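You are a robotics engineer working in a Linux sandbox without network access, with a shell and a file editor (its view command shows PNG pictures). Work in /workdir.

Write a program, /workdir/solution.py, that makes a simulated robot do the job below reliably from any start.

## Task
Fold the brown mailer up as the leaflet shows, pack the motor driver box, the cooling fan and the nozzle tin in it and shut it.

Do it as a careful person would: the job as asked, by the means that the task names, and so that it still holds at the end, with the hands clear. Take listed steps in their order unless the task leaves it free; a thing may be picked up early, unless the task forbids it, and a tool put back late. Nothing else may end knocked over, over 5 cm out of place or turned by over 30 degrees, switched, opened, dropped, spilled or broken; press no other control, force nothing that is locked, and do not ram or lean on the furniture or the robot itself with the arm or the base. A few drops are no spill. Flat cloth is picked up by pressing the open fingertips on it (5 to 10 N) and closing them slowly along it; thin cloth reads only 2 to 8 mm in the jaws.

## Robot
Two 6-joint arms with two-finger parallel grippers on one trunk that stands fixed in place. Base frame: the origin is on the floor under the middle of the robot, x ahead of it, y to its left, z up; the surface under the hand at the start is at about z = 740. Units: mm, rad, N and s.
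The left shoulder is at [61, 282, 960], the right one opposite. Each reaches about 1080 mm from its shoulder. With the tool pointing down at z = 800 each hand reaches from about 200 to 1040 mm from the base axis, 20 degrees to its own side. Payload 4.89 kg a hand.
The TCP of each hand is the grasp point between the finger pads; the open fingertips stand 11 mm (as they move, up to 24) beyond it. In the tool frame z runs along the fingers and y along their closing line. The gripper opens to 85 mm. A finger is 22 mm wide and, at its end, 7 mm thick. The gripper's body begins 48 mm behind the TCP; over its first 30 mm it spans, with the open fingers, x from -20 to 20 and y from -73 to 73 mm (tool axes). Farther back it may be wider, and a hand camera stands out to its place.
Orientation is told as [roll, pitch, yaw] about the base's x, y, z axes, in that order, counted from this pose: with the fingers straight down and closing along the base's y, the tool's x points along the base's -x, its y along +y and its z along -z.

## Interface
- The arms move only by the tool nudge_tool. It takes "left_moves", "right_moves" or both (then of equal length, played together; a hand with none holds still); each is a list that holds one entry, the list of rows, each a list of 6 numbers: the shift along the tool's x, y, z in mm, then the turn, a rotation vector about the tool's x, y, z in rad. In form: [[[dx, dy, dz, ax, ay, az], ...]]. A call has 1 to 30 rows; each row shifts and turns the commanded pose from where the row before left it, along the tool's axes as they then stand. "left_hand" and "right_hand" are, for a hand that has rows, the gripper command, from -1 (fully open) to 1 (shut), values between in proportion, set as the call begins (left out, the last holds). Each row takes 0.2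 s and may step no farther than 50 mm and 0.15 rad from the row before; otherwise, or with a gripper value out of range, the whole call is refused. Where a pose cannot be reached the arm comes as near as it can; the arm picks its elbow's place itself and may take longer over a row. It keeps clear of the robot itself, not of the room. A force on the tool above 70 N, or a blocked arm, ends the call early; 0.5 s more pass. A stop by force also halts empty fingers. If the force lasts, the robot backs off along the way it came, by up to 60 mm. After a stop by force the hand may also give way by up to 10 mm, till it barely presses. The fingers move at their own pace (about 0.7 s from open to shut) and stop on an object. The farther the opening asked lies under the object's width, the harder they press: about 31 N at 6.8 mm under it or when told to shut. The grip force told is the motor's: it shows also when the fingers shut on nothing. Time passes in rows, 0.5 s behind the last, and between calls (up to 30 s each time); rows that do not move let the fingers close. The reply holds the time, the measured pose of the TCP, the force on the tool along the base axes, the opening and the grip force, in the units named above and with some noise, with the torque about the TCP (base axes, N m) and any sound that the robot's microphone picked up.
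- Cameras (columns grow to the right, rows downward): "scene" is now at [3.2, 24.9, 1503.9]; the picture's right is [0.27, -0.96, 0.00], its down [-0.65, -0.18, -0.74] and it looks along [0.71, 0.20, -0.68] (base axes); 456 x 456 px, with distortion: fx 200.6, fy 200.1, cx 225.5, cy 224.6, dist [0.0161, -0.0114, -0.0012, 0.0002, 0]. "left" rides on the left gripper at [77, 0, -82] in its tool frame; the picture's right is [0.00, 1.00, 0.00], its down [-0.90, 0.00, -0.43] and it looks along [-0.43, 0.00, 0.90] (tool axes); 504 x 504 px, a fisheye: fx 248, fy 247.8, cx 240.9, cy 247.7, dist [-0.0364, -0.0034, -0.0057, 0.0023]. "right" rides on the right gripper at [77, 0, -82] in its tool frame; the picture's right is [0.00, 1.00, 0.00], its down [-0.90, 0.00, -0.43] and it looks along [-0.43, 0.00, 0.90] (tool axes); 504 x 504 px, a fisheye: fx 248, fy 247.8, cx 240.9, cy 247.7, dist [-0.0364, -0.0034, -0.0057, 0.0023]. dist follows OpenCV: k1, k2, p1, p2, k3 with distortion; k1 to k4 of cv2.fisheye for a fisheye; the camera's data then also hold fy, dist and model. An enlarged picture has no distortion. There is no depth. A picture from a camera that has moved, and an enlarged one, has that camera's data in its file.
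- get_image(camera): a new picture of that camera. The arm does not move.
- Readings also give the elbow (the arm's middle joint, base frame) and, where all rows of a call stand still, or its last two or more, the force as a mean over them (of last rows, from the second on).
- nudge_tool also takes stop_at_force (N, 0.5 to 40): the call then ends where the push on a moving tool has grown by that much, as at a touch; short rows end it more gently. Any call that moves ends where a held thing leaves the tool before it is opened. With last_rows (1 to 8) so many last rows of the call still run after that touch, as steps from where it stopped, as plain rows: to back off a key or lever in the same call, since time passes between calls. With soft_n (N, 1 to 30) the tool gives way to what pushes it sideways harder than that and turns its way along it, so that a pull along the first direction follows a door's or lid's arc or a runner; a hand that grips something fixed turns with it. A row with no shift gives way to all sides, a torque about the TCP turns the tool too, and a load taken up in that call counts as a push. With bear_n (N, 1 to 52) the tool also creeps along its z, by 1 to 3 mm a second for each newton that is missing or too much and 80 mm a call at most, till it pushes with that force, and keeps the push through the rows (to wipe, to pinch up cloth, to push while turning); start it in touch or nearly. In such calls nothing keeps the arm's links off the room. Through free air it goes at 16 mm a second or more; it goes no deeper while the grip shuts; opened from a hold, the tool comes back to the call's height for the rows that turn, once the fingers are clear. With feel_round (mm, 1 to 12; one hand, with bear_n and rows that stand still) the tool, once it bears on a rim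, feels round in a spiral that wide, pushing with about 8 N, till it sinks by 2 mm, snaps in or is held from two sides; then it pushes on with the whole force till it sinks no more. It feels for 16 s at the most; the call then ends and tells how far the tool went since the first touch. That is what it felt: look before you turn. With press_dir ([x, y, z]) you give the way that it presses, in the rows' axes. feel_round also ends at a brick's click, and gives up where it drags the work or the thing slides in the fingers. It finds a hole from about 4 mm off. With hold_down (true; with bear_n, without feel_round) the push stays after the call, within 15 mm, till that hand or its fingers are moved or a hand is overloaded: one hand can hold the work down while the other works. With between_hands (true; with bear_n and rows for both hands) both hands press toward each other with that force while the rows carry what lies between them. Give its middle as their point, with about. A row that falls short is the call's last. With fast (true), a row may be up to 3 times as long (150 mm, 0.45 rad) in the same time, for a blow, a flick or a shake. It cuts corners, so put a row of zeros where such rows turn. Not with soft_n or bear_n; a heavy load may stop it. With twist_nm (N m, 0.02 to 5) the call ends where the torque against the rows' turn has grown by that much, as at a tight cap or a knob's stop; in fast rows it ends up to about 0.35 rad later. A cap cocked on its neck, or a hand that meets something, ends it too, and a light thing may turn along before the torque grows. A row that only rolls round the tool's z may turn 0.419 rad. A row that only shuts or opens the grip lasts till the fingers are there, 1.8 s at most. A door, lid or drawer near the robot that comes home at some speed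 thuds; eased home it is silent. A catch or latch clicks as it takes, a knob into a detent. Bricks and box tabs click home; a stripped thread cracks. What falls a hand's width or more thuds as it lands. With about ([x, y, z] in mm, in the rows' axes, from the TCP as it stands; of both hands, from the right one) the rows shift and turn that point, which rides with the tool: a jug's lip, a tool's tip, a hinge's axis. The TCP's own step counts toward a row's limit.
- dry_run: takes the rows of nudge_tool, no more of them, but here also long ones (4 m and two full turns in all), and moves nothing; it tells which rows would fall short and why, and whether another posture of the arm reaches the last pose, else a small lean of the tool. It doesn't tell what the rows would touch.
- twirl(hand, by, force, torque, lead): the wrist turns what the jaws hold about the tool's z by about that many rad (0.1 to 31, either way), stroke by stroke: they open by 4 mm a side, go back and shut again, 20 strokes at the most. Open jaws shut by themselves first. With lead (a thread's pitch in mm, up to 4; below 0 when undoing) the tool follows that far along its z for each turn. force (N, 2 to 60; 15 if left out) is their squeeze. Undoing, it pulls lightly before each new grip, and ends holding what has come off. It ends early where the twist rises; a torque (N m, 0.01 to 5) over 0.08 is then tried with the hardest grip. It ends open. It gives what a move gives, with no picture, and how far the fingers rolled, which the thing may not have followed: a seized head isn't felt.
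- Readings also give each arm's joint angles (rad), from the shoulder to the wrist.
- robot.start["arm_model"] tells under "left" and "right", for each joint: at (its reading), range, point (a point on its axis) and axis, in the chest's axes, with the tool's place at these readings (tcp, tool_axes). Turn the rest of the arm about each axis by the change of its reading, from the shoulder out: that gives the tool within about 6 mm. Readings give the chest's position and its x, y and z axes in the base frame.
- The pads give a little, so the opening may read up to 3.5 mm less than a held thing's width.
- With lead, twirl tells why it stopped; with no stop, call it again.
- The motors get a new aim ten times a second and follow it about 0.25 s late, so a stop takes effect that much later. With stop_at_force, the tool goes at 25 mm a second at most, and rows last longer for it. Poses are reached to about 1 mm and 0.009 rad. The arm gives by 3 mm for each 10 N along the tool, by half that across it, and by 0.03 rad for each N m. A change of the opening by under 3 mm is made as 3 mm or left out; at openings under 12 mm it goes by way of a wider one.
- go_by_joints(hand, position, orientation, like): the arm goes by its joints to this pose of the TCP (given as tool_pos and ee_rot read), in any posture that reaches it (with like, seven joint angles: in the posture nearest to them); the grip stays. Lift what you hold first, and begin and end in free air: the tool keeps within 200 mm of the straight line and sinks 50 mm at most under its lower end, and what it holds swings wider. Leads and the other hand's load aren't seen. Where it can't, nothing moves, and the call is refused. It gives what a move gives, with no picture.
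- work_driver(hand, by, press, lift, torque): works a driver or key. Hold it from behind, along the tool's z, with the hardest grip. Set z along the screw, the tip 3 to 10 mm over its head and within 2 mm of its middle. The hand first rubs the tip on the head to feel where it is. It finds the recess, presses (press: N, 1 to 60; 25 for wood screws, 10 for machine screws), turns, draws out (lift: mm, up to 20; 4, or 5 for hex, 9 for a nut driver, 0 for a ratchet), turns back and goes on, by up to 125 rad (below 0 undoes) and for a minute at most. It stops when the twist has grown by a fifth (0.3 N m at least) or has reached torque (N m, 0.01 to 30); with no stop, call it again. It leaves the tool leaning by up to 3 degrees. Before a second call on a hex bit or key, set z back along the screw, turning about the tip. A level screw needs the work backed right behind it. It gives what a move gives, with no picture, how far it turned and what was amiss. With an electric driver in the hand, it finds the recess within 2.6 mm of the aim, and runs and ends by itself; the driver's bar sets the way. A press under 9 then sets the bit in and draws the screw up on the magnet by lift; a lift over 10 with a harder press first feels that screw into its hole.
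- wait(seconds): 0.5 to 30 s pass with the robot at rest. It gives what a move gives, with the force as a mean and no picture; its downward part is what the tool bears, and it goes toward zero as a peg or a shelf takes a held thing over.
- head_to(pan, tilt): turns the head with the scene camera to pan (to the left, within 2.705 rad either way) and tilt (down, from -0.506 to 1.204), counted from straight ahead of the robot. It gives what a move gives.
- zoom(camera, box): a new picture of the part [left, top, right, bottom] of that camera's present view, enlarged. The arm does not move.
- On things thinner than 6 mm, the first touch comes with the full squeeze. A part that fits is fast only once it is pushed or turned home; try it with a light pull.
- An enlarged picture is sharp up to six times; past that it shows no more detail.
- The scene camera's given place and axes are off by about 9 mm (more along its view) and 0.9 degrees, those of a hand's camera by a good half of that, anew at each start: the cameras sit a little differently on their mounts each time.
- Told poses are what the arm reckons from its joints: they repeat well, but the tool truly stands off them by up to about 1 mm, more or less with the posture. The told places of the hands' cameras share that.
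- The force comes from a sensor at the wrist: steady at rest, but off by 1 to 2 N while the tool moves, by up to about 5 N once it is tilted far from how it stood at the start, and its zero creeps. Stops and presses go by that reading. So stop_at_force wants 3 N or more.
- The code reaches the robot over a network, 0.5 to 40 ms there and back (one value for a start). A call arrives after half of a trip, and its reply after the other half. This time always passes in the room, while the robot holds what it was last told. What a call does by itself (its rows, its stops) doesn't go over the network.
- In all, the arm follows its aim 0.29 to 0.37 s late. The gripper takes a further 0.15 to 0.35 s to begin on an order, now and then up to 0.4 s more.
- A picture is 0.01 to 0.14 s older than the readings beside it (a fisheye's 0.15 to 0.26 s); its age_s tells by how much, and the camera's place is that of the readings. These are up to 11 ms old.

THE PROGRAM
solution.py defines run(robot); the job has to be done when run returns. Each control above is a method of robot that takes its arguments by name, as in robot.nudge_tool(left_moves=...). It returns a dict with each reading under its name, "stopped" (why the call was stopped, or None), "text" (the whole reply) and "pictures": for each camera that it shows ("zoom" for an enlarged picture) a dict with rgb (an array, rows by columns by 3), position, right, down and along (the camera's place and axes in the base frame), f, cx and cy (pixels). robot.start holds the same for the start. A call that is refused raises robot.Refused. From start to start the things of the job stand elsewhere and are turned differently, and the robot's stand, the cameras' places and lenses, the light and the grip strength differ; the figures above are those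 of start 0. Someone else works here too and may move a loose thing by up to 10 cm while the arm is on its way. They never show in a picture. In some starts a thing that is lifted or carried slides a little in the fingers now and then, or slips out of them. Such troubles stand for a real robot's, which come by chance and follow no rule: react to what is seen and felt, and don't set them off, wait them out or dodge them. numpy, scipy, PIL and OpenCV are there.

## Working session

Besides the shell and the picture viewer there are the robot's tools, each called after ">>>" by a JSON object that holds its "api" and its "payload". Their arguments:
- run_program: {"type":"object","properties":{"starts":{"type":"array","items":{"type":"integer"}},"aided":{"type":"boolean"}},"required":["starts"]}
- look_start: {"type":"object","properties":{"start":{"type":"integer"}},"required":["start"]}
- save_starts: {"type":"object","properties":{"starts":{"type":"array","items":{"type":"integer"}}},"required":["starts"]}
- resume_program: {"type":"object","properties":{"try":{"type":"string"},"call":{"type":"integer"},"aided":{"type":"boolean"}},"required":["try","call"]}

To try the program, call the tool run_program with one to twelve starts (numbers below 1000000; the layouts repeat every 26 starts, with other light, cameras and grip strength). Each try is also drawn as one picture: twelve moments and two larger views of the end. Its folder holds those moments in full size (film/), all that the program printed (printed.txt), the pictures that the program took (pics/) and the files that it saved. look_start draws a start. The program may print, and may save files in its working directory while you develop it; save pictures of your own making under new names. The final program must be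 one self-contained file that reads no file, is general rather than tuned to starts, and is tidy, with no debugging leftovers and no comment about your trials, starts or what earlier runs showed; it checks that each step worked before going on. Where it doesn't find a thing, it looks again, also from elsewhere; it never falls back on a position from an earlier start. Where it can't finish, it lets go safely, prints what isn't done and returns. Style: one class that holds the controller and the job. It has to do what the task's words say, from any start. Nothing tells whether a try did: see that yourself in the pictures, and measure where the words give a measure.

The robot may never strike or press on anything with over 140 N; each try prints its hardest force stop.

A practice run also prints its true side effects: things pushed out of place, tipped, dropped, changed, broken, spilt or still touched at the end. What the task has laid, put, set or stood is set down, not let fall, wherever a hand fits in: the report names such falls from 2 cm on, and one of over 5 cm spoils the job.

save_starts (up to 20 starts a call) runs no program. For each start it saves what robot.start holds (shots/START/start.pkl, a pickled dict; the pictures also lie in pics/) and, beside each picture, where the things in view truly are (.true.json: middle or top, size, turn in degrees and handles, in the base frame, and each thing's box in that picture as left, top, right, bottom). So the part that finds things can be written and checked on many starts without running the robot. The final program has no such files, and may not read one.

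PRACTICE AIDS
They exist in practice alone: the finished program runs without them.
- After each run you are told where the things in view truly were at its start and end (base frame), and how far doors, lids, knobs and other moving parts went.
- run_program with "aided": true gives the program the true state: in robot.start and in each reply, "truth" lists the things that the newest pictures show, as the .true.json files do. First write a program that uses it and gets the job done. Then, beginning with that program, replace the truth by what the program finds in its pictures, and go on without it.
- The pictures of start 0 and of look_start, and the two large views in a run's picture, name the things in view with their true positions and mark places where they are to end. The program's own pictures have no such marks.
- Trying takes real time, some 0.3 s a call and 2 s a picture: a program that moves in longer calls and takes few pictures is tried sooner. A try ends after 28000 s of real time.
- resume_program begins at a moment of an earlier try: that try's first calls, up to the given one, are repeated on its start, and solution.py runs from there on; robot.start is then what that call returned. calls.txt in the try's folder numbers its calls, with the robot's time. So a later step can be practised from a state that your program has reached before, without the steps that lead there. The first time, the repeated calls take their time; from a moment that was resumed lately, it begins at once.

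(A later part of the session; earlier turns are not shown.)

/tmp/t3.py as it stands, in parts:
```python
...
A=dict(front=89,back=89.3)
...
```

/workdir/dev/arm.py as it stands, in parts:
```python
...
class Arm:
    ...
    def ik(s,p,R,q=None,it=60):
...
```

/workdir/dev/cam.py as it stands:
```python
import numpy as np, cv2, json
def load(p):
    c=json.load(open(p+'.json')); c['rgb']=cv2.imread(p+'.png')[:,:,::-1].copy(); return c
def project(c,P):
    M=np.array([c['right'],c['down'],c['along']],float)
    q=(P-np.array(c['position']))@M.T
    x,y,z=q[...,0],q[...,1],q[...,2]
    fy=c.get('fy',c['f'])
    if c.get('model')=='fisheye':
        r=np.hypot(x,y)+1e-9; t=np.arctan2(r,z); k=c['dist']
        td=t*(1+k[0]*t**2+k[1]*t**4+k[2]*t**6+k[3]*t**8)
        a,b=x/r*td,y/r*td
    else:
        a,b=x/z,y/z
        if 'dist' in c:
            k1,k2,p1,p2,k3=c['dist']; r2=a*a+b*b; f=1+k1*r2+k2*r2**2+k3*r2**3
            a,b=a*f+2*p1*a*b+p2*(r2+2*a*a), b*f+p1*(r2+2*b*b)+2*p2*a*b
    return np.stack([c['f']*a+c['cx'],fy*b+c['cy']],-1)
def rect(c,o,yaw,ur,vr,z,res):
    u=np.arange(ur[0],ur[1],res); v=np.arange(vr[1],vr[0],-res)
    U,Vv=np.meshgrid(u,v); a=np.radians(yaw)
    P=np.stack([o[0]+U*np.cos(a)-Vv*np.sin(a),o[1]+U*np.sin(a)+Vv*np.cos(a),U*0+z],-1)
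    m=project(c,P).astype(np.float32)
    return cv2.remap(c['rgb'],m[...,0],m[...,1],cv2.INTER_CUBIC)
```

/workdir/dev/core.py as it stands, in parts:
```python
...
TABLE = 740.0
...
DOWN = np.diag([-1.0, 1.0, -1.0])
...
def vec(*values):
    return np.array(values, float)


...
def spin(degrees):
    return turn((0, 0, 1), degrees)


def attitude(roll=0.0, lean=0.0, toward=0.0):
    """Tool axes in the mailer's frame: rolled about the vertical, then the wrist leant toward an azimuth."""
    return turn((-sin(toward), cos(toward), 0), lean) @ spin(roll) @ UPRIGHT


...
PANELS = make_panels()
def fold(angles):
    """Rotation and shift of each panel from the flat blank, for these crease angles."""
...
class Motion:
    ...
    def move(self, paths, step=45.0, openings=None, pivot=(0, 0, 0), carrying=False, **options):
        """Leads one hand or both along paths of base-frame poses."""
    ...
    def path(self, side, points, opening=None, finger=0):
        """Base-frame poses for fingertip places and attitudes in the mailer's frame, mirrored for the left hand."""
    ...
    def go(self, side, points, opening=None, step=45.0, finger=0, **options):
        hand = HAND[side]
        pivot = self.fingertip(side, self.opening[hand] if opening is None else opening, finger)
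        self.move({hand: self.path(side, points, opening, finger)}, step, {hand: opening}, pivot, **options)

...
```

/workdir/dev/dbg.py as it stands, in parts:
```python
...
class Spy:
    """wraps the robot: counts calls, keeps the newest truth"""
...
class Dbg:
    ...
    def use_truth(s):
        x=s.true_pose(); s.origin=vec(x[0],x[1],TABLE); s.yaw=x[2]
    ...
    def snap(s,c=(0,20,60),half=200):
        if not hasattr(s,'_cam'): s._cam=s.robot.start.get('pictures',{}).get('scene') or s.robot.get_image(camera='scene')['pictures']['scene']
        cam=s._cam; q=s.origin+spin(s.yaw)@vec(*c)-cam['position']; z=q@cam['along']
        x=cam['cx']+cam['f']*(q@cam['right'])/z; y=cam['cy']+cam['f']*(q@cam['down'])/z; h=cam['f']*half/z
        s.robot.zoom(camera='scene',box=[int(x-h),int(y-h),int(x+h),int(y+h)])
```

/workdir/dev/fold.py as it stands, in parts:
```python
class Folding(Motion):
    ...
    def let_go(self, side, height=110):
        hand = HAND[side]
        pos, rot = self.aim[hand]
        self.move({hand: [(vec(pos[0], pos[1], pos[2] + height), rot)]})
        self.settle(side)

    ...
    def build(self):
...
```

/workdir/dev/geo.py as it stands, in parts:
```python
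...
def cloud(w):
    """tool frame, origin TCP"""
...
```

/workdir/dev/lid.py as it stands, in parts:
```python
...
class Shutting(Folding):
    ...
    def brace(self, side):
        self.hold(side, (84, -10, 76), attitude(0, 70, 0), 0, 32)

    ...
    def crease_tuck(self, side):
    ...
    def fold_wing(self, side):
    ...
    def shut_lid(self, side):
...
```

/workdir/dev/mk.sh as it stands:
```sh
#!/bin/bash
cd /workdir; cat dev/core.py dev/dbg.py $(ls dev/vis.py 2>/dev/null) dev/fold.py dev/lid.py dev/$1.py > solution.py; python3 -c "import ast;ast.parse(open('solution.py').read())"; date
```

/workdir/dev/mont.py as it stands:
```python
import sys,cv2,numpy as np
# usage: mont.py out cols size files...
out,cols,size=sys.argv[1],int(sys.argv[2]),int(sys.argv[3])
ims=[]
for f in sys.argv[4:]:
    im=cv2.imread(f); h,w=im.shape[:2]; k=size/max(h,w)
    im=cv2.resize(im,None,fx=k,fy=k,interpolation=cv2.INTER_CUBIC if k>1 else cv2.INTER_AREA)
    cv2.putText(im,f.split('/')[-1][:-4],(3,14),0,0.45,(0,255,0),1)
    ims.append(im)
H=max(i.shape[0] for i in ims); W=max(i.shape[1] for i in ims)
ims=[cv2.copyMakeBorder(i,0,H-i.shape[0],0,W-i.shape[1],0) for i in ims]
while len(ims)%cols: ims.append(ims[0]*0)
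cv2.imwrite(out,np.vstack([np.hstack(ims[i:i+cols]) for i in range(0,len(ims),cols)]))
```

View /tmp/a.png

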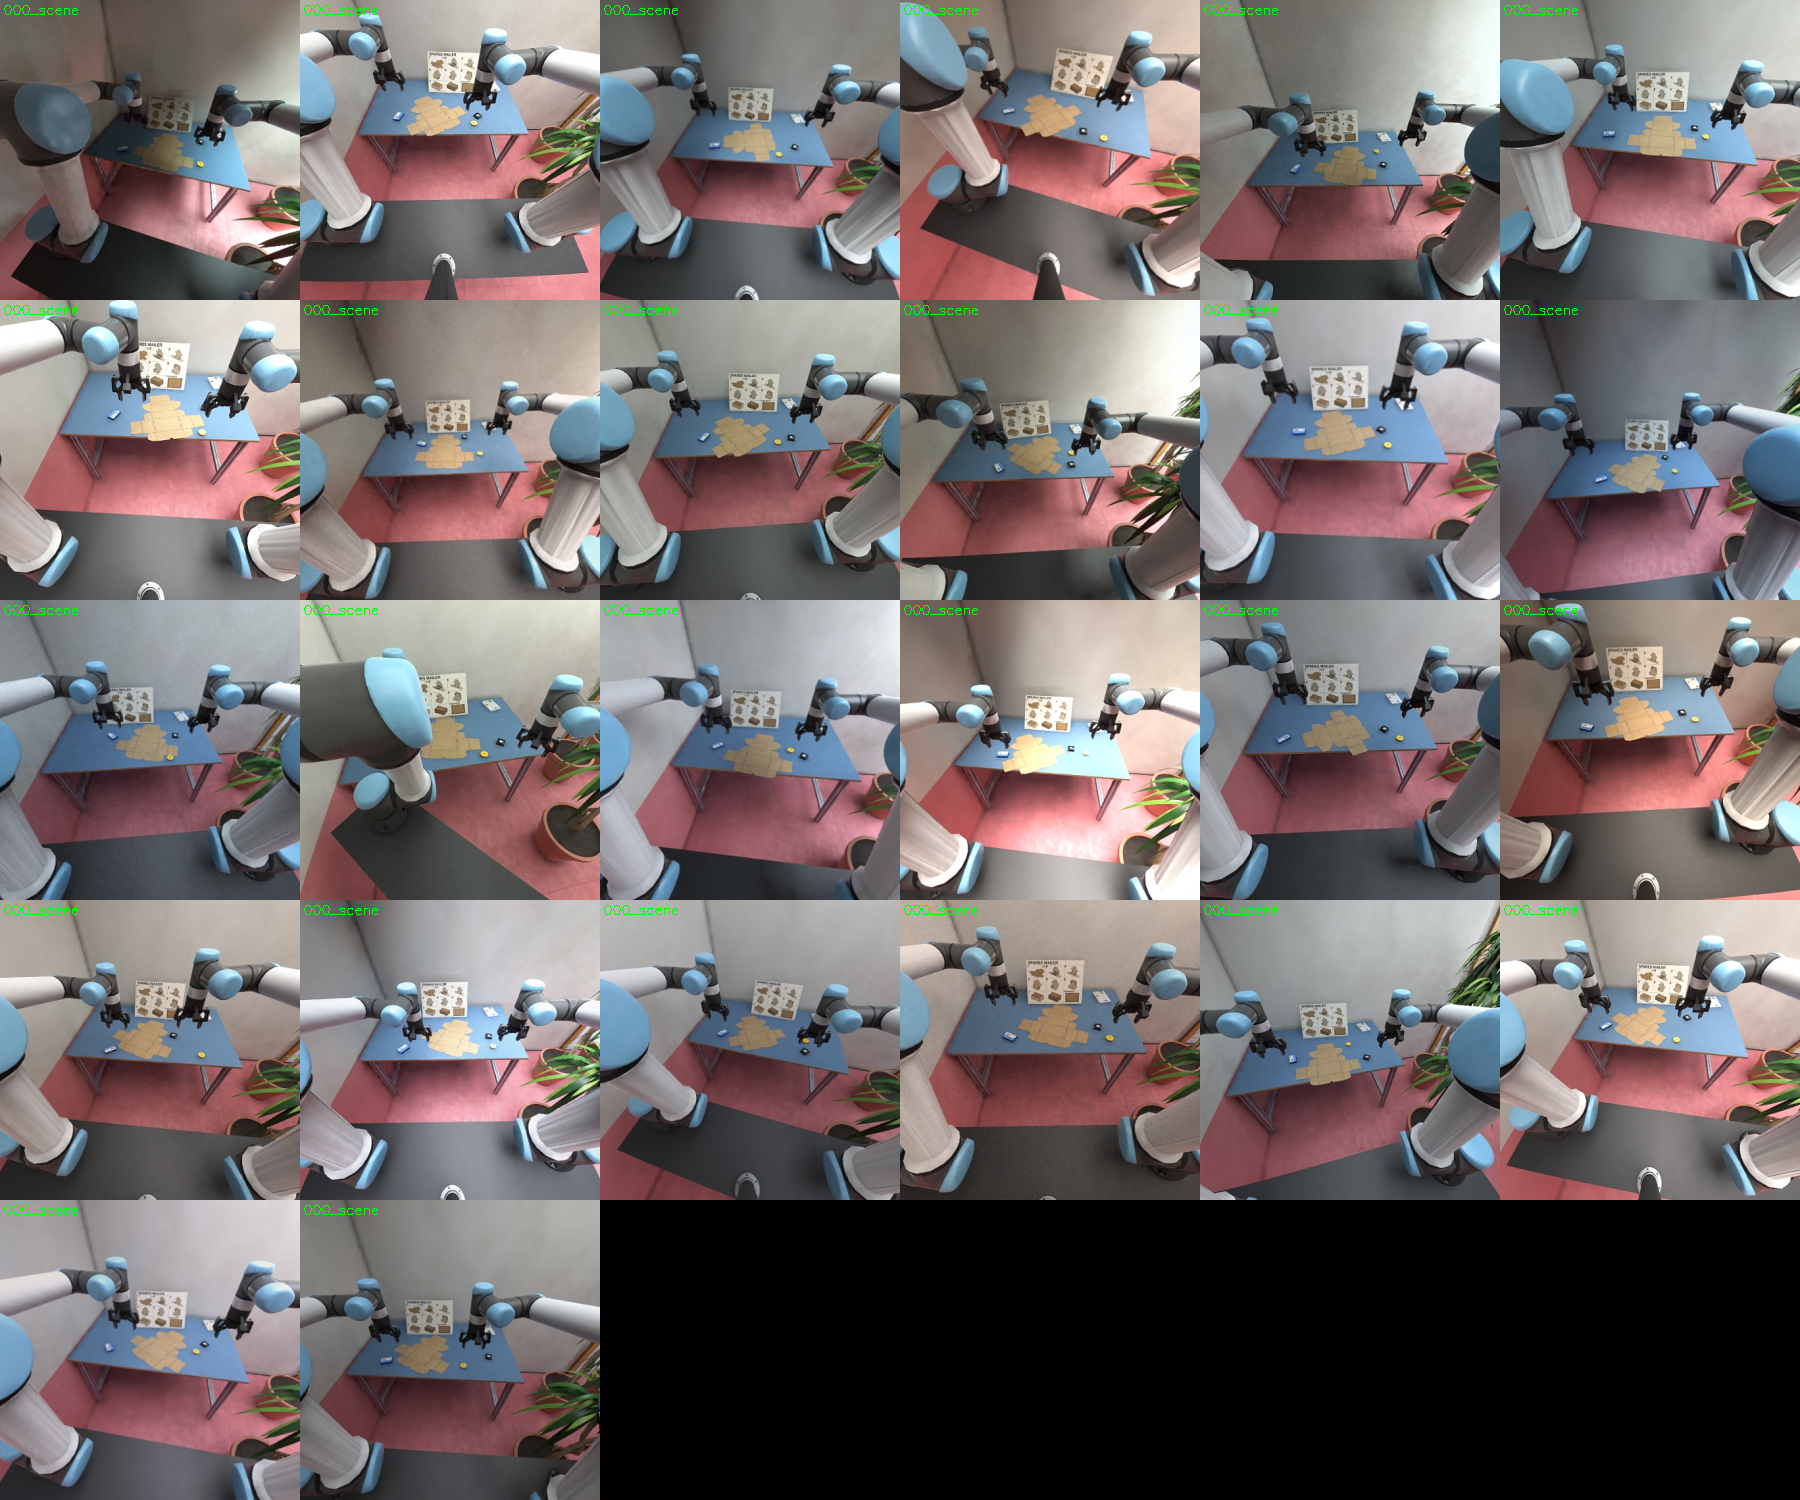

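```bash
cd /workdir && cat > /tmp/m.py <<'EOF'
import sys; sys.path.insert(0,'dev')
from cam import *
import pickle
ims=[]
for i in range(26):
    s=pickle.load(open(f'shots/{i}/start.pkl','rb')); c=s['pictures']['scene']
    im=rect(c,(0,0),-90,(-1100,800),(100,1400),740,5).copy()
    im=np.clip(im*(130/np.mean(im)),0,255).astype(np.uint8)
    px=lambda x,y:(int((-y+1100)/5),int((1400-x)/5))
    for sy in (420,-420): cv2.circle(im,px(60,sy),int(900/5),(255,255,255),1)
    cv2.drawMarker(im,px(705,10),(255,0,0),0,10,1)
    cv2.putText(im,str(i),(5,20),0,0.7,(0,255,0),2); ims.append(im)
ims+= [ims[0]*0]*4
cv2.imwrite('/tmp/a.png',np.vstack([np.hstack(ims[r*5:r*5+5]) for r in range(6)])[:,:,::-1])
EOF
python3 /tmp/m.py
```

```text
(no output)
```

View /tmp/a.png

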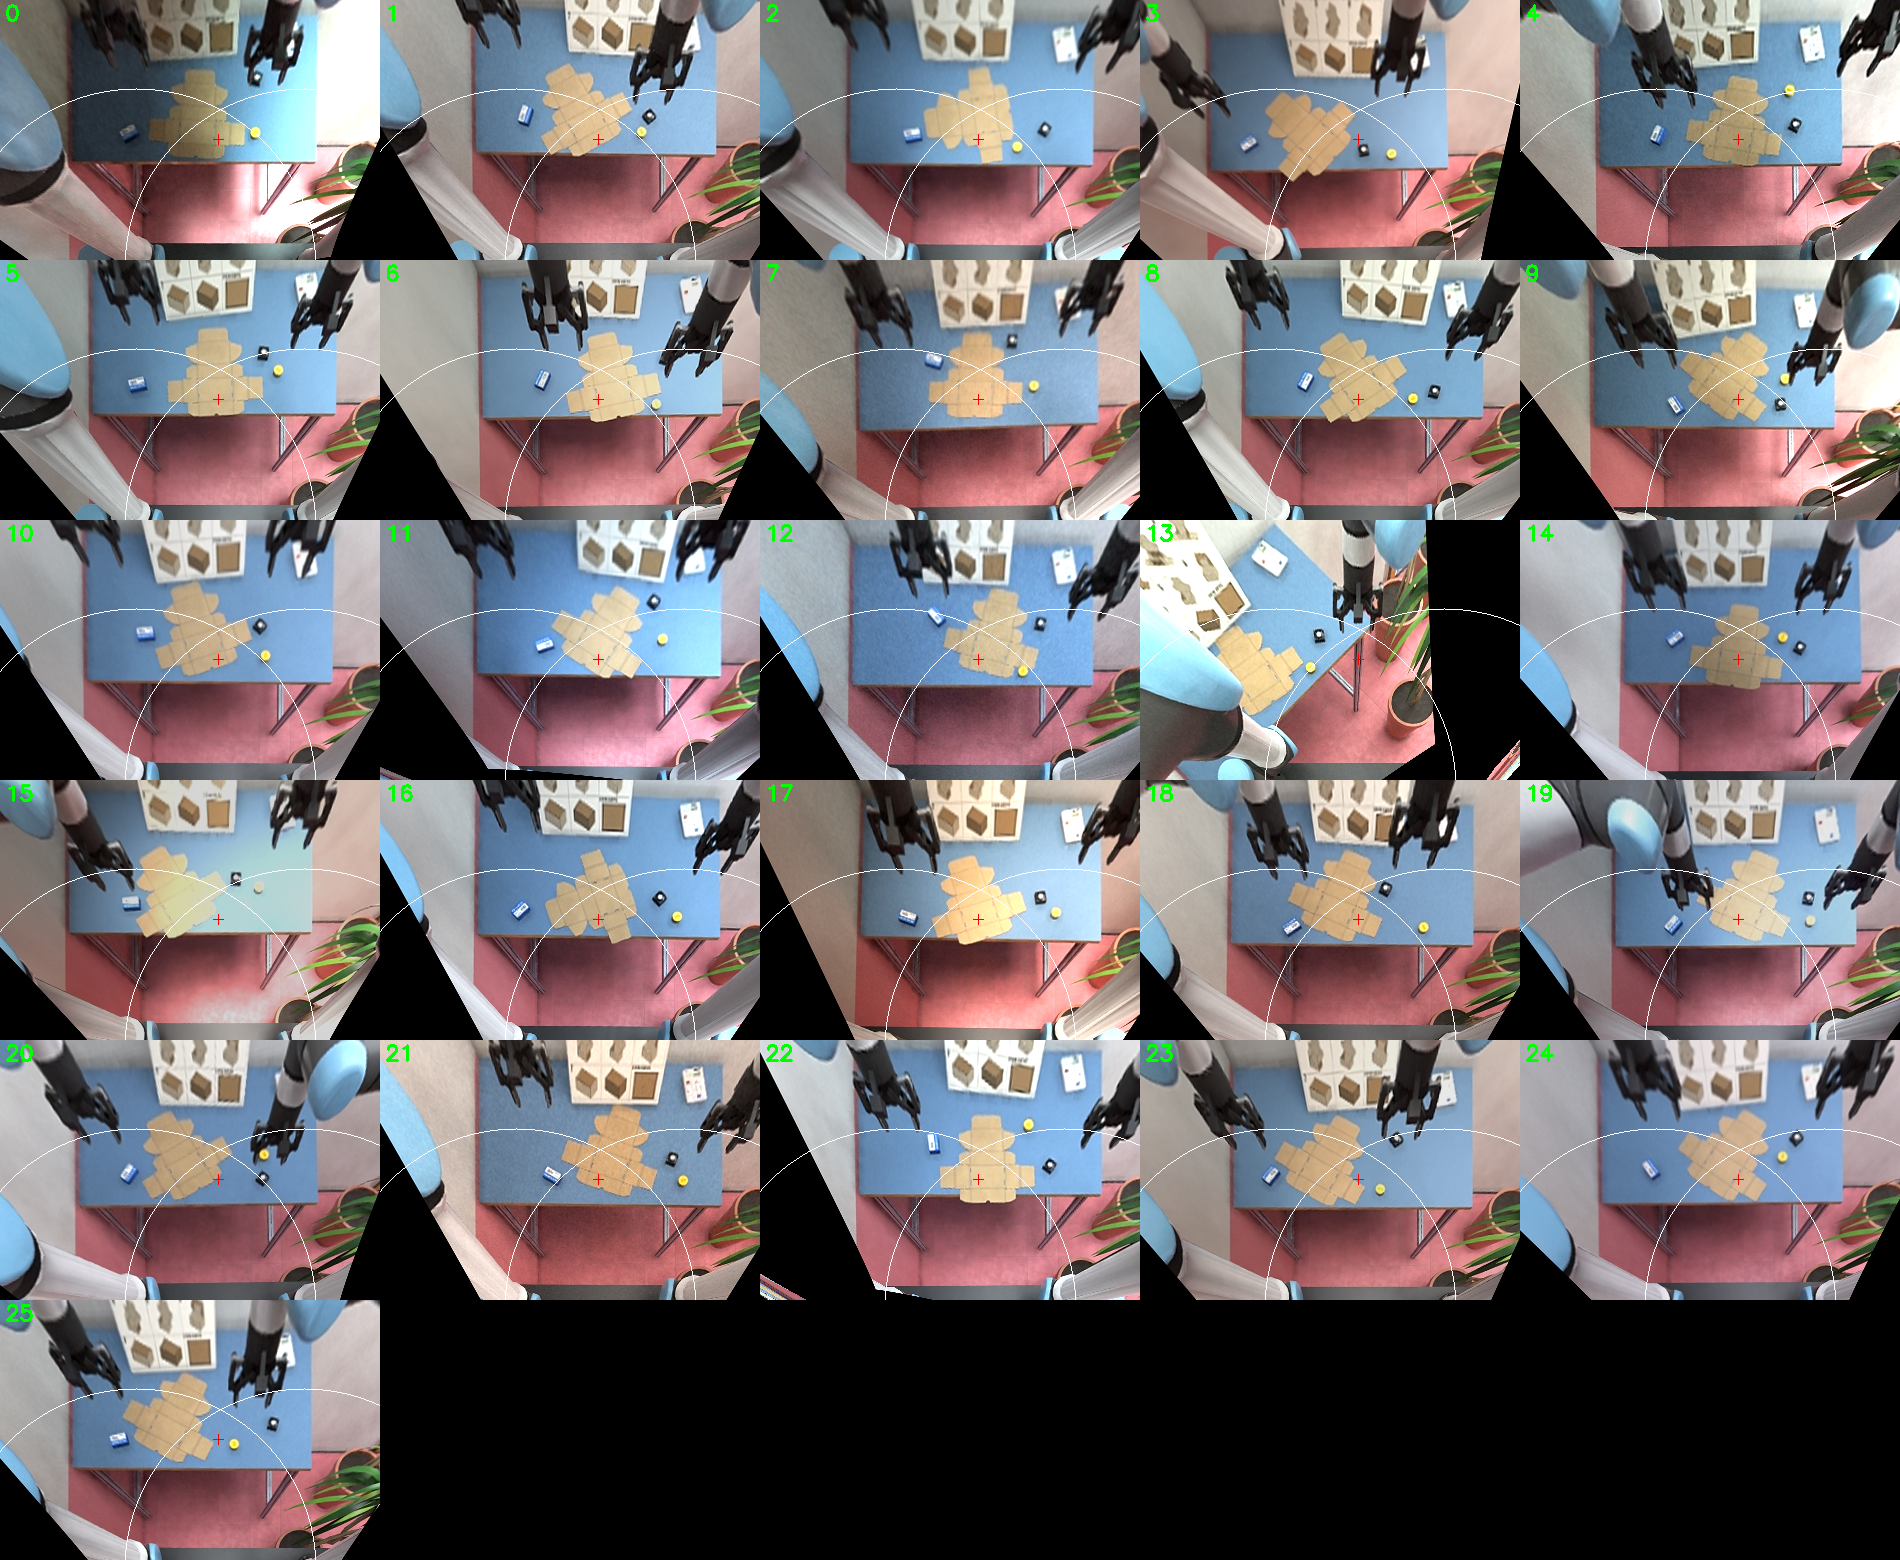

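```bash
cd /workdir && python3 - <<'EOF'
import json,numpy as np,pickle
for i in range(26):
    T={}
    for c in ('scene','left','right'):
        for t in json.load(open(f'shots/{i}/pics/000_{c}.true.json'))['things']: T[t['name']]=t
    s=pickle.load(open(f'shots/{i}/start.pkl','rb'))
    f=lambda n:(f"({T[n]['centre'][0]:.0f},{T[n]['centre'][1]:.0f},{T[n]['yaw']:.0f})") if n in T else None
    print(i,f('brown mailer'),f('motor driver box'),f('cooling fan'),f('nozzle tin'),[int(sum(T[n]['size'])) for n in ('brown mailer','motor driver box','cooling fan','nozzle tin')],T['brown mailer']['foot_top_z'],np.round(s['left_tool_pos']),np.round(s['right_tool_pos']),np.round(s['chest position'],0))
EOF
python3 dev/mont.py /tmp/a.png 4 470 shots/{0,15,12,9}/pics/000_left.png shots/{0,15,12,9}/pics/000_right.png
```

```text
0 (716,123,-93) (703,449,118) (962,-162,163) (701,-158,-175) [292, 149, 116, 106] [740.0, 743.0] [ 646.  290. 1034.] [ 624. -123. 1014.] [  0.  -0. 960.]
1 (769,45,-61) (794,341,162) (801,-265,129) (719,-225,-152) [292, 149, 116, 106] [740.0, 743.0] [ 692.  271. 1042.] [ 534. -169. 1044.] [  0.  -0. 960.]
2 (812,-27,9) (702,326,101) (738,-316,-34) (649,-181,-92) [292, 149, 116, 106] [740.0, 743.0] [ 672.  312. 1058.] [ 642. -340. 1037.] [ -0.  -0. 960.]
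3 (714,204,-44) (699,542,-56) (660,-30,-170) (636,-168,129) [292, 149, 116, 106] [740.0, 743.0] [587. 500. 978.] [ 614. -106. 1013.] [  0.  -0. 960.]
4 (706,23,-100) (717,391,156) (757,-275,152) (921,-249,77) [292, 149, 116, 106] [740.0, 743.0] [ 531.  180. 1050.] [ 652. -363. 1025.] [  0.   0. 960.]
5 (739,32,-87) (756,411,102) (908,-200,-96) (820,-271,49) [292, 149, 116, 106] [740.0, 743.0] [ 700.  256. 1011.] [ 646. -276.  989.] [ -0.  -0. 960.]
6 (735,-69,-79) (799,282,-26) (895,-328,71) (665,-276,-151) [292, 149, 116, 106] [740.0, 743.0] [ 551.  104. 1071.] [ 503. -248. 1040.] [ -0.   0. 960.]
7 (744,43,-93) (900,248,70) (982,-141,85) (754,-243,-169) [292, 149, 116, 106] [740.0, 743.0] [ 605.  269. 1055.] [ 678. -299. 1005.] [  0.  -0. 960.]
8 (762,-5,-56) (789,281,-28) (743,-359,-15) (703,-251,138) [292, 149, 116, 106] [740.0, 743.0] [ 696.  291. 1016.] [ 590. -319. 1024.] [ -0.  -0. 960.]
9 (775,57,-126) (671,286,-148) (682,-228,-171) (803,-251,165) [292, 149, 116, 106] [740.0, 743.0] [ 517.  216. 1068.] [ 553. -243.  988.] [  0.  -0. 960.]
10 (749,73,-71) (788,350,97) (833,-198,-43) (688,-224,6) [292, 149, 116, 106] [740.0, 743.0] [ 648.  315. 1071.] [ 623. -186. 1071.] [ -0.  -0. 960.]
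11 (772,6,-122) (759,258,-71) (976,-271,-127) (790,-313,112) [292, 149, 116, 106] [740.0, 743.0] [ 645.  279. 1073.] [ 646. -277. 1073.] [  0.   0. 960.]
12 (754,-52,-104) (905,215,-139) (868,-295,-101) (631,-209,-23) [292, 149, 116, 106] [740.0, 743.0] [ 625.  143. 1044.] [ 565. -326. 1034.] [  0.   0. 960.]
13 (582,508,-56) (333,689,-7) (798,209,-82) (639,251,-65) [292, 149, 116, 106] [740.0, 743.0] [ 404.  589. 1017.] [560.  34. 989.] [ -0.  -0. 960.]
14 (724,23,-99) (842,328,-51) (792,-296,149) (840,-210,164) [292, 149, 116, 106] [740.0, 743.0] [ 613.  224. 1048.] [ 672. -240.  992.] [  0.  -0. 960.]
15 (759,183,-60) (756,425,94) (877,-85,88) (832,-195,-116) [292, 149, 116, 106] [740.0, 743.0] [ 551.  323. 1013.] [ 642. -215. 1042.] [ -0.   0. 960.]
16 (818,-38,20) (736,377,-46) (806,-303,-136) (712,-386,-64) [292, 149, 116, 106] [740.0, 743.0] [ 673.  220. 1057.] [ 635. -369.  997.] [  0.   0. 960.]
17 (743,5,-71) (710,353,71) (829,-298,100) (749,-373,-106) [292, 149, 116, 106] [740.0, 743.0] [ 534.  172. 1073.] [ 657. -368. 1015.] [  0.   0. 960.]
18 (741,125,-113) (648,336,-55) (840,-122,-26) (648,-306,-156) [292, 149, 116, 106] [740.0, 743.0] [ 581.  224. 1015.] [ 543. -140. 1076.] [ -0.   0. 960.]
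19 (748,-1,-113) (669,342,139) (796,-321,80) (681,-328,-176) [292, 149, 116, 106] [740.0, 743.0] [535. 168. 974.] [ 525. -325.  983.] [ -0.   0. 960.]
20 (758,145,-61) (722,431,144) (692,-230,-38) (806,-238,-160) [292, 149, 116, 106] [740.0, 743.0] [ 532.  343. 1049.] [ 532. -177.  982.] [ -0.   0. 960.]
21 (762,-48,-108) (699,229,61) (792,-354,-111) (682,-405,-69) [292, 149, 116, 106] [740.0, 743.0] [ 667.  205. 1025.] [ 547. -360. 1016.] [  0.  -0. 960.]
22 (708,-41,-89) (861,219,-173) (755,-345,143) (947,-241,-53) [292, 149, 116, 106] [740.0, 743.0] [ 594.  229. 1038.] [ 568. -385. 1016.] [ -0.   0. 960.]
23 (743,206,-119) (726,446,-39) (903,-176,127) (653,-95,-95) [292, 149, 116, 106] [740.0, 743.0] [ 553.  354. 1030.] [ 549. -109. 1057.] [  0.  -0. 960.]
24 (747,87,-124) (731,436,-145) (878,-277,133) (783,-207,156) [292, 149, 116, 106] [740.0, 743.0] [ 566.  227. 1077.] [ 563. -257. 1080.] [  0.  -0. 960.]
25 (762,261,-118) (703,499,104) (790,-263,74) (684,-69,-167) [292, 149, 116, 106] [740.0, 743.0] [ 579.  354. 1045.] [ 553.  -92. 1047.] [  0.   0. 960.]
```

View /tmp/a.png

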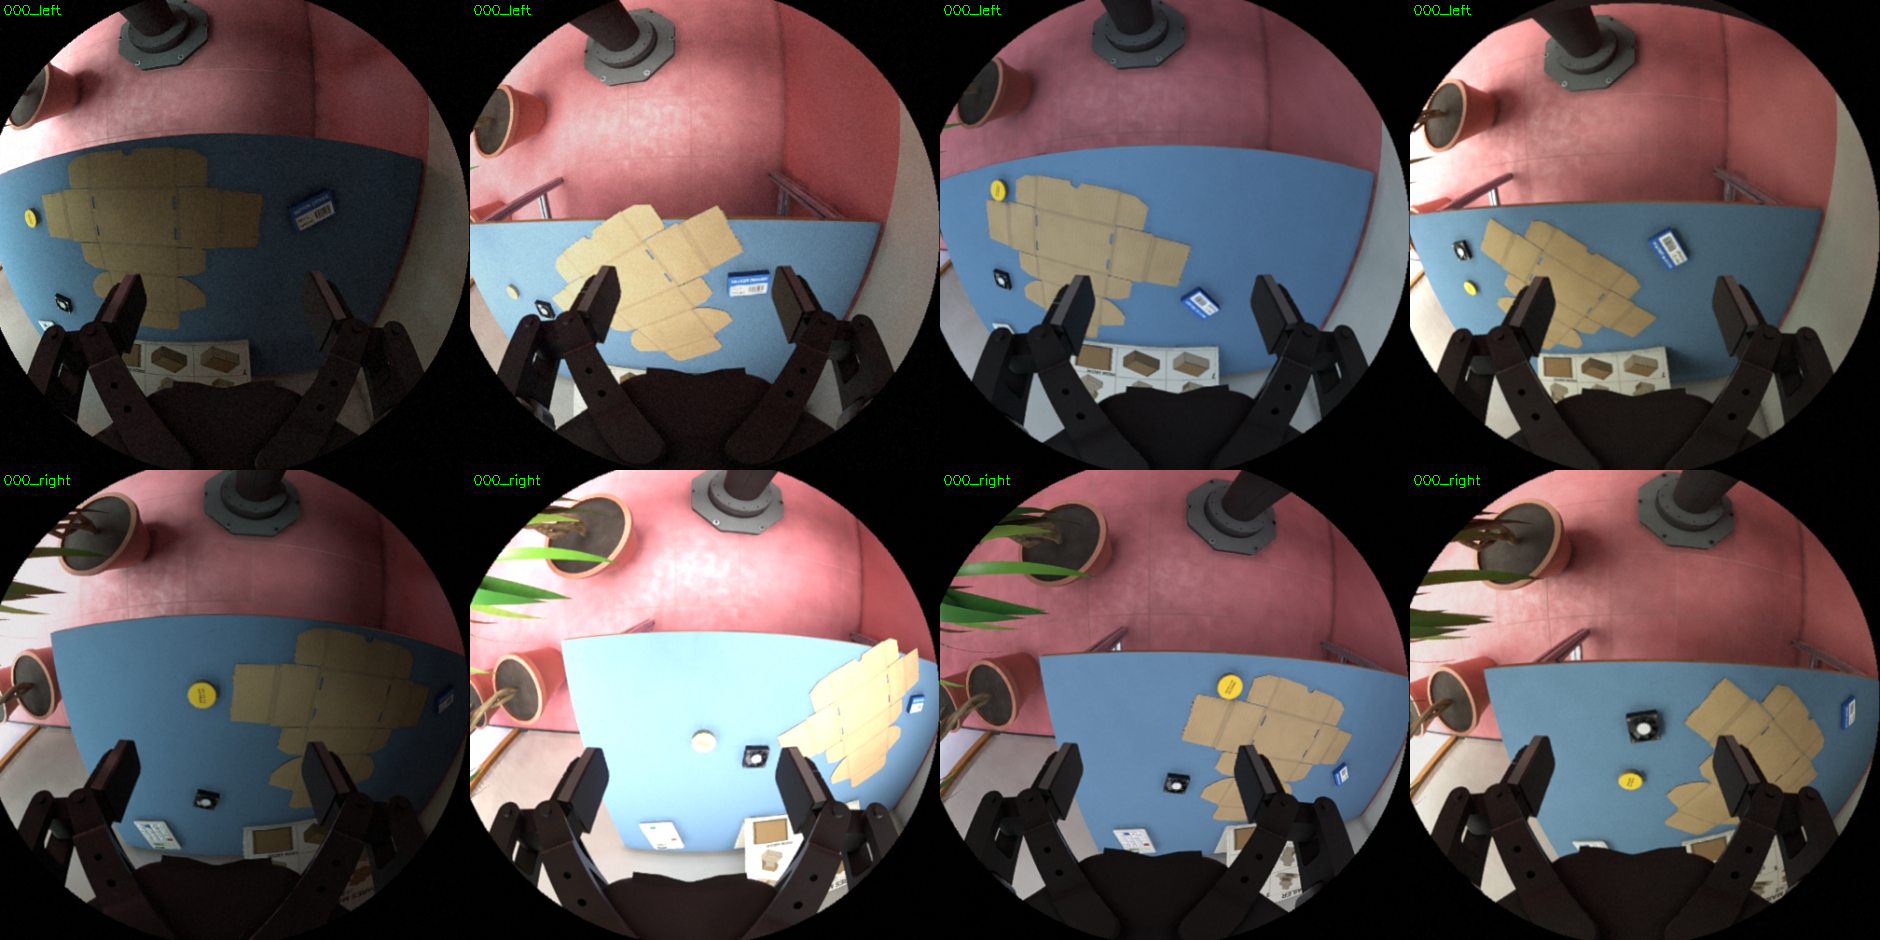

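```bash
cd /workdir && cat > /tmp/fp.py <<'EOF'
import sys
exec(open('/workdir/dev/geo.py').read()); exec(open('/workdir/dev/fold.py').read()); exec(open('/workdir/dev/lid.py').read())
class F2(Fake):
    def __init__(s): super().__init__(); s.poses=[]; s.el={}; s.tag='start'
    def nudge_tool(s,**a):
        for h in s.A:
            if h+'_moves' not in a: continue
            p,R=s.P[h]; q=s.q[h]; w=(1-a[h+'_hand'])*42.5 if h+'_hand' in a else s.r[h+'_gripper_width']
            for r in a[h+'_moves'][0]:
                p=p+R@vec(*r[:3]); R=R@Rotation.from_rotvec(r[3:]).as_matrix(); s.poses.append((p,R,int(min(85,w))))
                q,ok=s.A[h].ik(p,R,q); k=(s.n+1,h[0]); s.el[k]=min(s.el.get(k,999),np.degrees(q[3]) if ok else 0)
        return super().nudge_tool(**a)
class J(Shutting):
    def log(s,tag,*a): s.tags[s.robot.n]=tag
    def snap(s,**k): pass
    def locate(s): s.angles={}
def sim(x,y,yaw):
    j=J(F2()); j.tags={}; j.origin=vec(x,y,TABLE); j.yaw=yaw
    j.move({'left':j.path(-1,[((0,0,100),attitude())]),'right':[(vec(600,-350,1000),DOWN)]})
    j.build(); j.let_go(-1,80); j.go(-1,[((220,0,150),attitude())]); j.go(1,[((220,0,150),attitude())])
    j.brace(-1); j.go(1,[((200,120,250),attitude(0,30,30))]); j.crease_tuck(1); j.lid=0
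    j.go(1,[((210,40,220),attitude(0,60,10))]); j.fold_wing(1)
    j.let_go(-1,60); j.go(-1,[((220,60,200),attitude(0,50,10))]); j.go(1,[((150,-15,130),attitude(0,60,0))]); j.brace(1)
    j.fold_wing(-1); j.go(-1,[((190,40,260),attitude(30,50,20)),((80,40,300),attitude(70,10,0))]); j.shut_lid(-1)
    nxt=lambda n:next((j.tags[k] for k in sorted(j.tags) if k>=n),'')
    print((x,y,yaw),[(f'{k[1]}{k[0]}:{nxt(k[0])}',round(v)) for k,v in sorted(j.robot.el.items(),key=lambda t:t[1])[:6]])
    return j
if len(sys.argv)>1:
    for a in sys.argv[1:]: sim(*map(float,a.split(',')))
else:
    j=sim(715,10,-98)
    im=np.full((500,700,3),255,np.uint8)
    for lim,col in ((45,(200,200,255)),(24,(0,0,255))):
      for p,R,w in j.robot.poses:
        P=np.concatenate(list(cloud(w).values()))@R.T+p-j.origin; P=P[P[:,2]<lim]@spin(j.yaw)
        for u,v,_ in P[::3]: cv2.circle(im,(int(350+u/2),int(300-v/2)),3,col,-1)
    for n,pn in PANELS.items(): cv2.polylines(im,[np.int32([(350+u/2,300-v/2) for u,v in pn[3]])],1,(0,80,120))
    for k in range(-600,601,100): cv2.line(im,(350+k//2,0),(350+k//2,500),(200,200,200)); cv2.line(im,(0,300+k//2),(700,300+k//2),(200,200,200))
    cv2.imwrite('/tmp/a.png',im)
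EOF
python3 /tmp/fp.py & python3 /tmp/fp.py 720,10,-98 720,-20,-98 720,10,-94 690,10,-94; wait
```

```text
  !! call 74 left bad0 jump0.33 low130 sinw2 0.69 q [ -1.  70.   0.  39.  83.  45. -34.]
(715, 10, -98) [('r12:under wing', 22), ('r24:released', 26), ('r21:lid up', 30), ('r108:tuck pinched', 32), ('l74:back ear', 34), ('r13:pinched', 37)]
  !! call 74 left bad0 jump0.35 low130 sinw2 0.69 q [ -1.  71.   0.  37.  82.  45. -34.]
(720.0, 10.0, -98.0) [('r12:under wing', 18), ('r24:released', 23), ('r21:lid up', 27), ('r108:tuck pinched', 30), ('l74:back ear', 31), ('r13:pinched', 35)]
  !! call 12 right bad0 jump0.31 low102 sinw2 0.54 q [ -6.  81.   0.  22.  67.  33. -30.]
  !! call 74 left bad0 jump0.36 low130 sinw2 0.68 q [  1.  72.   0.  35.  84.  45. -32.]
  !! call 142 left bad0 jump0.31 low211 sinw2 0.46 q [  -0.   50.    0.   72.  105.   27. -108.]
(720.0, -20.0, -98.0) [('r12:under wing', 16), ('r24:released', 24), ('r21:lid up', 28), ('r108:tuck pinched', 30), ('l74:back ear', 30), ('r13:pinched', 35)]
  !! call 12 right bad5 jump0.33 low3 sinw2 0.54 q [ -3.  95.   0.   2.  52.  33. -29.]
  !! call 21 right bad1 jump0.14 low110 sinw2 0.49 q [ 1. 74.  0. 24. 52. 39. 38.]
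  !! call 24 right bad2 jump0.24 low79 sinw2 0.62 q [-7. 69.  0. 38. 66. 39. 42.]
  !! call 107 right bad0 jump0.31 low347 sinw2 0.90 q [-2. 51.  0. 35. 71. 64. -2.]
  !! call 108 right bad0 jump0.31 low316 sinw2 0.62 q [ -1.  70.   0.  13.  54.  38. -86.]
  !! call 142 left bad0 jump0.30 low211 sinw2 0.45 q [  -3.   47.    0.   78.  111.   27. -106.]
(720.0, 10.0, -94.0) [('r12:under wing', 0), ('r21:lid up', 0), ('r24:released', 0), ('r108:tuck pinched', 3), ('r13:pinched', 15), ('r14:pinched', 15)]
  !! call 12 right bad0 jump0.31 low102 sinw2 0.55 q [ -3.  80.   0.  22.  66.  33. -31.]
  !! call 124 right bad0 jump0.30 low218 sinw2 0.44 q [ -2.  41.   0.  94. 138.  26. -86.]
(690.0, 10.0, -94.0) [('r12:under wing', 17), ('r24:released', 25), ('r21:lid up', 29), ('r108:tuck pinched', 31), ('r13:pinched', 35), ('r14:pinched', 35)]
```

View /tmp/a.png

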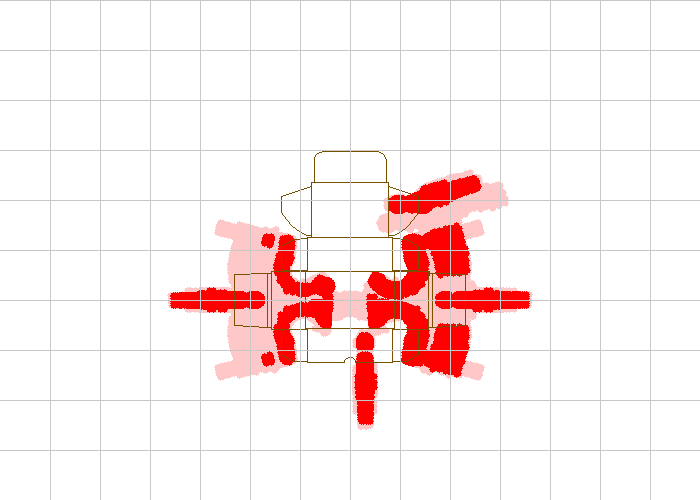

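```bash
cd /workdir
cat > dev/e13.py <<'EOF'
import pickle
class Job(Shutting,Dbg):
    out=[]
    def pic(s,tag,camera,box=None):
        r=s.robot.zoom(camera=camera,box=box) if box else s.robot.get_image(camera=camera)
        p=dict(list(r['pictures'].values())[0]); p.update(tag=tag,camera=camera,truth=dict(s.robot.T),fresh=list(s.robot.fresh),read={k:v for k,v in s.reading.items() if k not in('pictures','truth','arm_model')}); s.out.append(p); return p
    def box(s,cam,P,half):
        q=P-cam['position']; z=q@cam['along']; x=cam['cx']+cam['f']*(q@cam['right'])/z; y=cam['cy']+cam['f']*(q@cam['down'])/z; h=cam['f']*half/z
        return [int(x-h),int(y-h),int(x+h),int(y+h)]
def run(robot):
    j=Job(Spy(robot)); j.use_truth()
    aside={'left':(vec(430,480,1080),DOWN),'right':(vec(430,-480,1080),DOWN)}
    try:
        j.move({h:[p]*3 for h,p in aside.items()})
        cam=j.pic('wide','scene'); c=j.origin
        j.pic('table','scene',j.box(cam,c,560)); j.pic('blank','scene',j.box(cam,c+spin(j.yaw)@vec(0,60,0),270))
        for h,sd in (('left',-1),('right',1)):
            mid=c+spin(j.yaw)@vec(0,30,0); ax=vec(60,-420*sd,TABLE); d=np.linalg.norm(mid-ax); mid=ax+(mid-ax)*min(1,800/d)
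            for roll in (-60,0,60):
                j.move({h:[(mid+vec(0,0,250),spin(roll)@DOWN)]*3}); j.pic(f'cal{roll}',h)
            for n in (['motor driver box'] if sd<0 else ['cooling fan','nozzle tin']):
                p=vec(*j.robot.T[n]['centre'])
                j.move({h:[(vec(p[0],p[1],990),DOWN)]+[(vec(p[0]+20,p[1],850),DOWN)]*3}); j.pic(n,h)
                j.move({h:[(vec(p[0],p[1],800),DOWN)]*3}); j.pic(n+' low',h)
                print(n,p,j.robot.T[n]['centre'])
                j.move({h:[(vec(p[0],p[1],990),DOWN)]})
            j.move({h:[aside[h]]})
    except Setback as e:
        print('SETBACK',str(e)[:200])
    pickle.dump(j.out,open('views.pkl','wb'))
EOF
dev/mk.sh e13
```

```text
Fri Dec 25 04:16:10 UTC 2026
```

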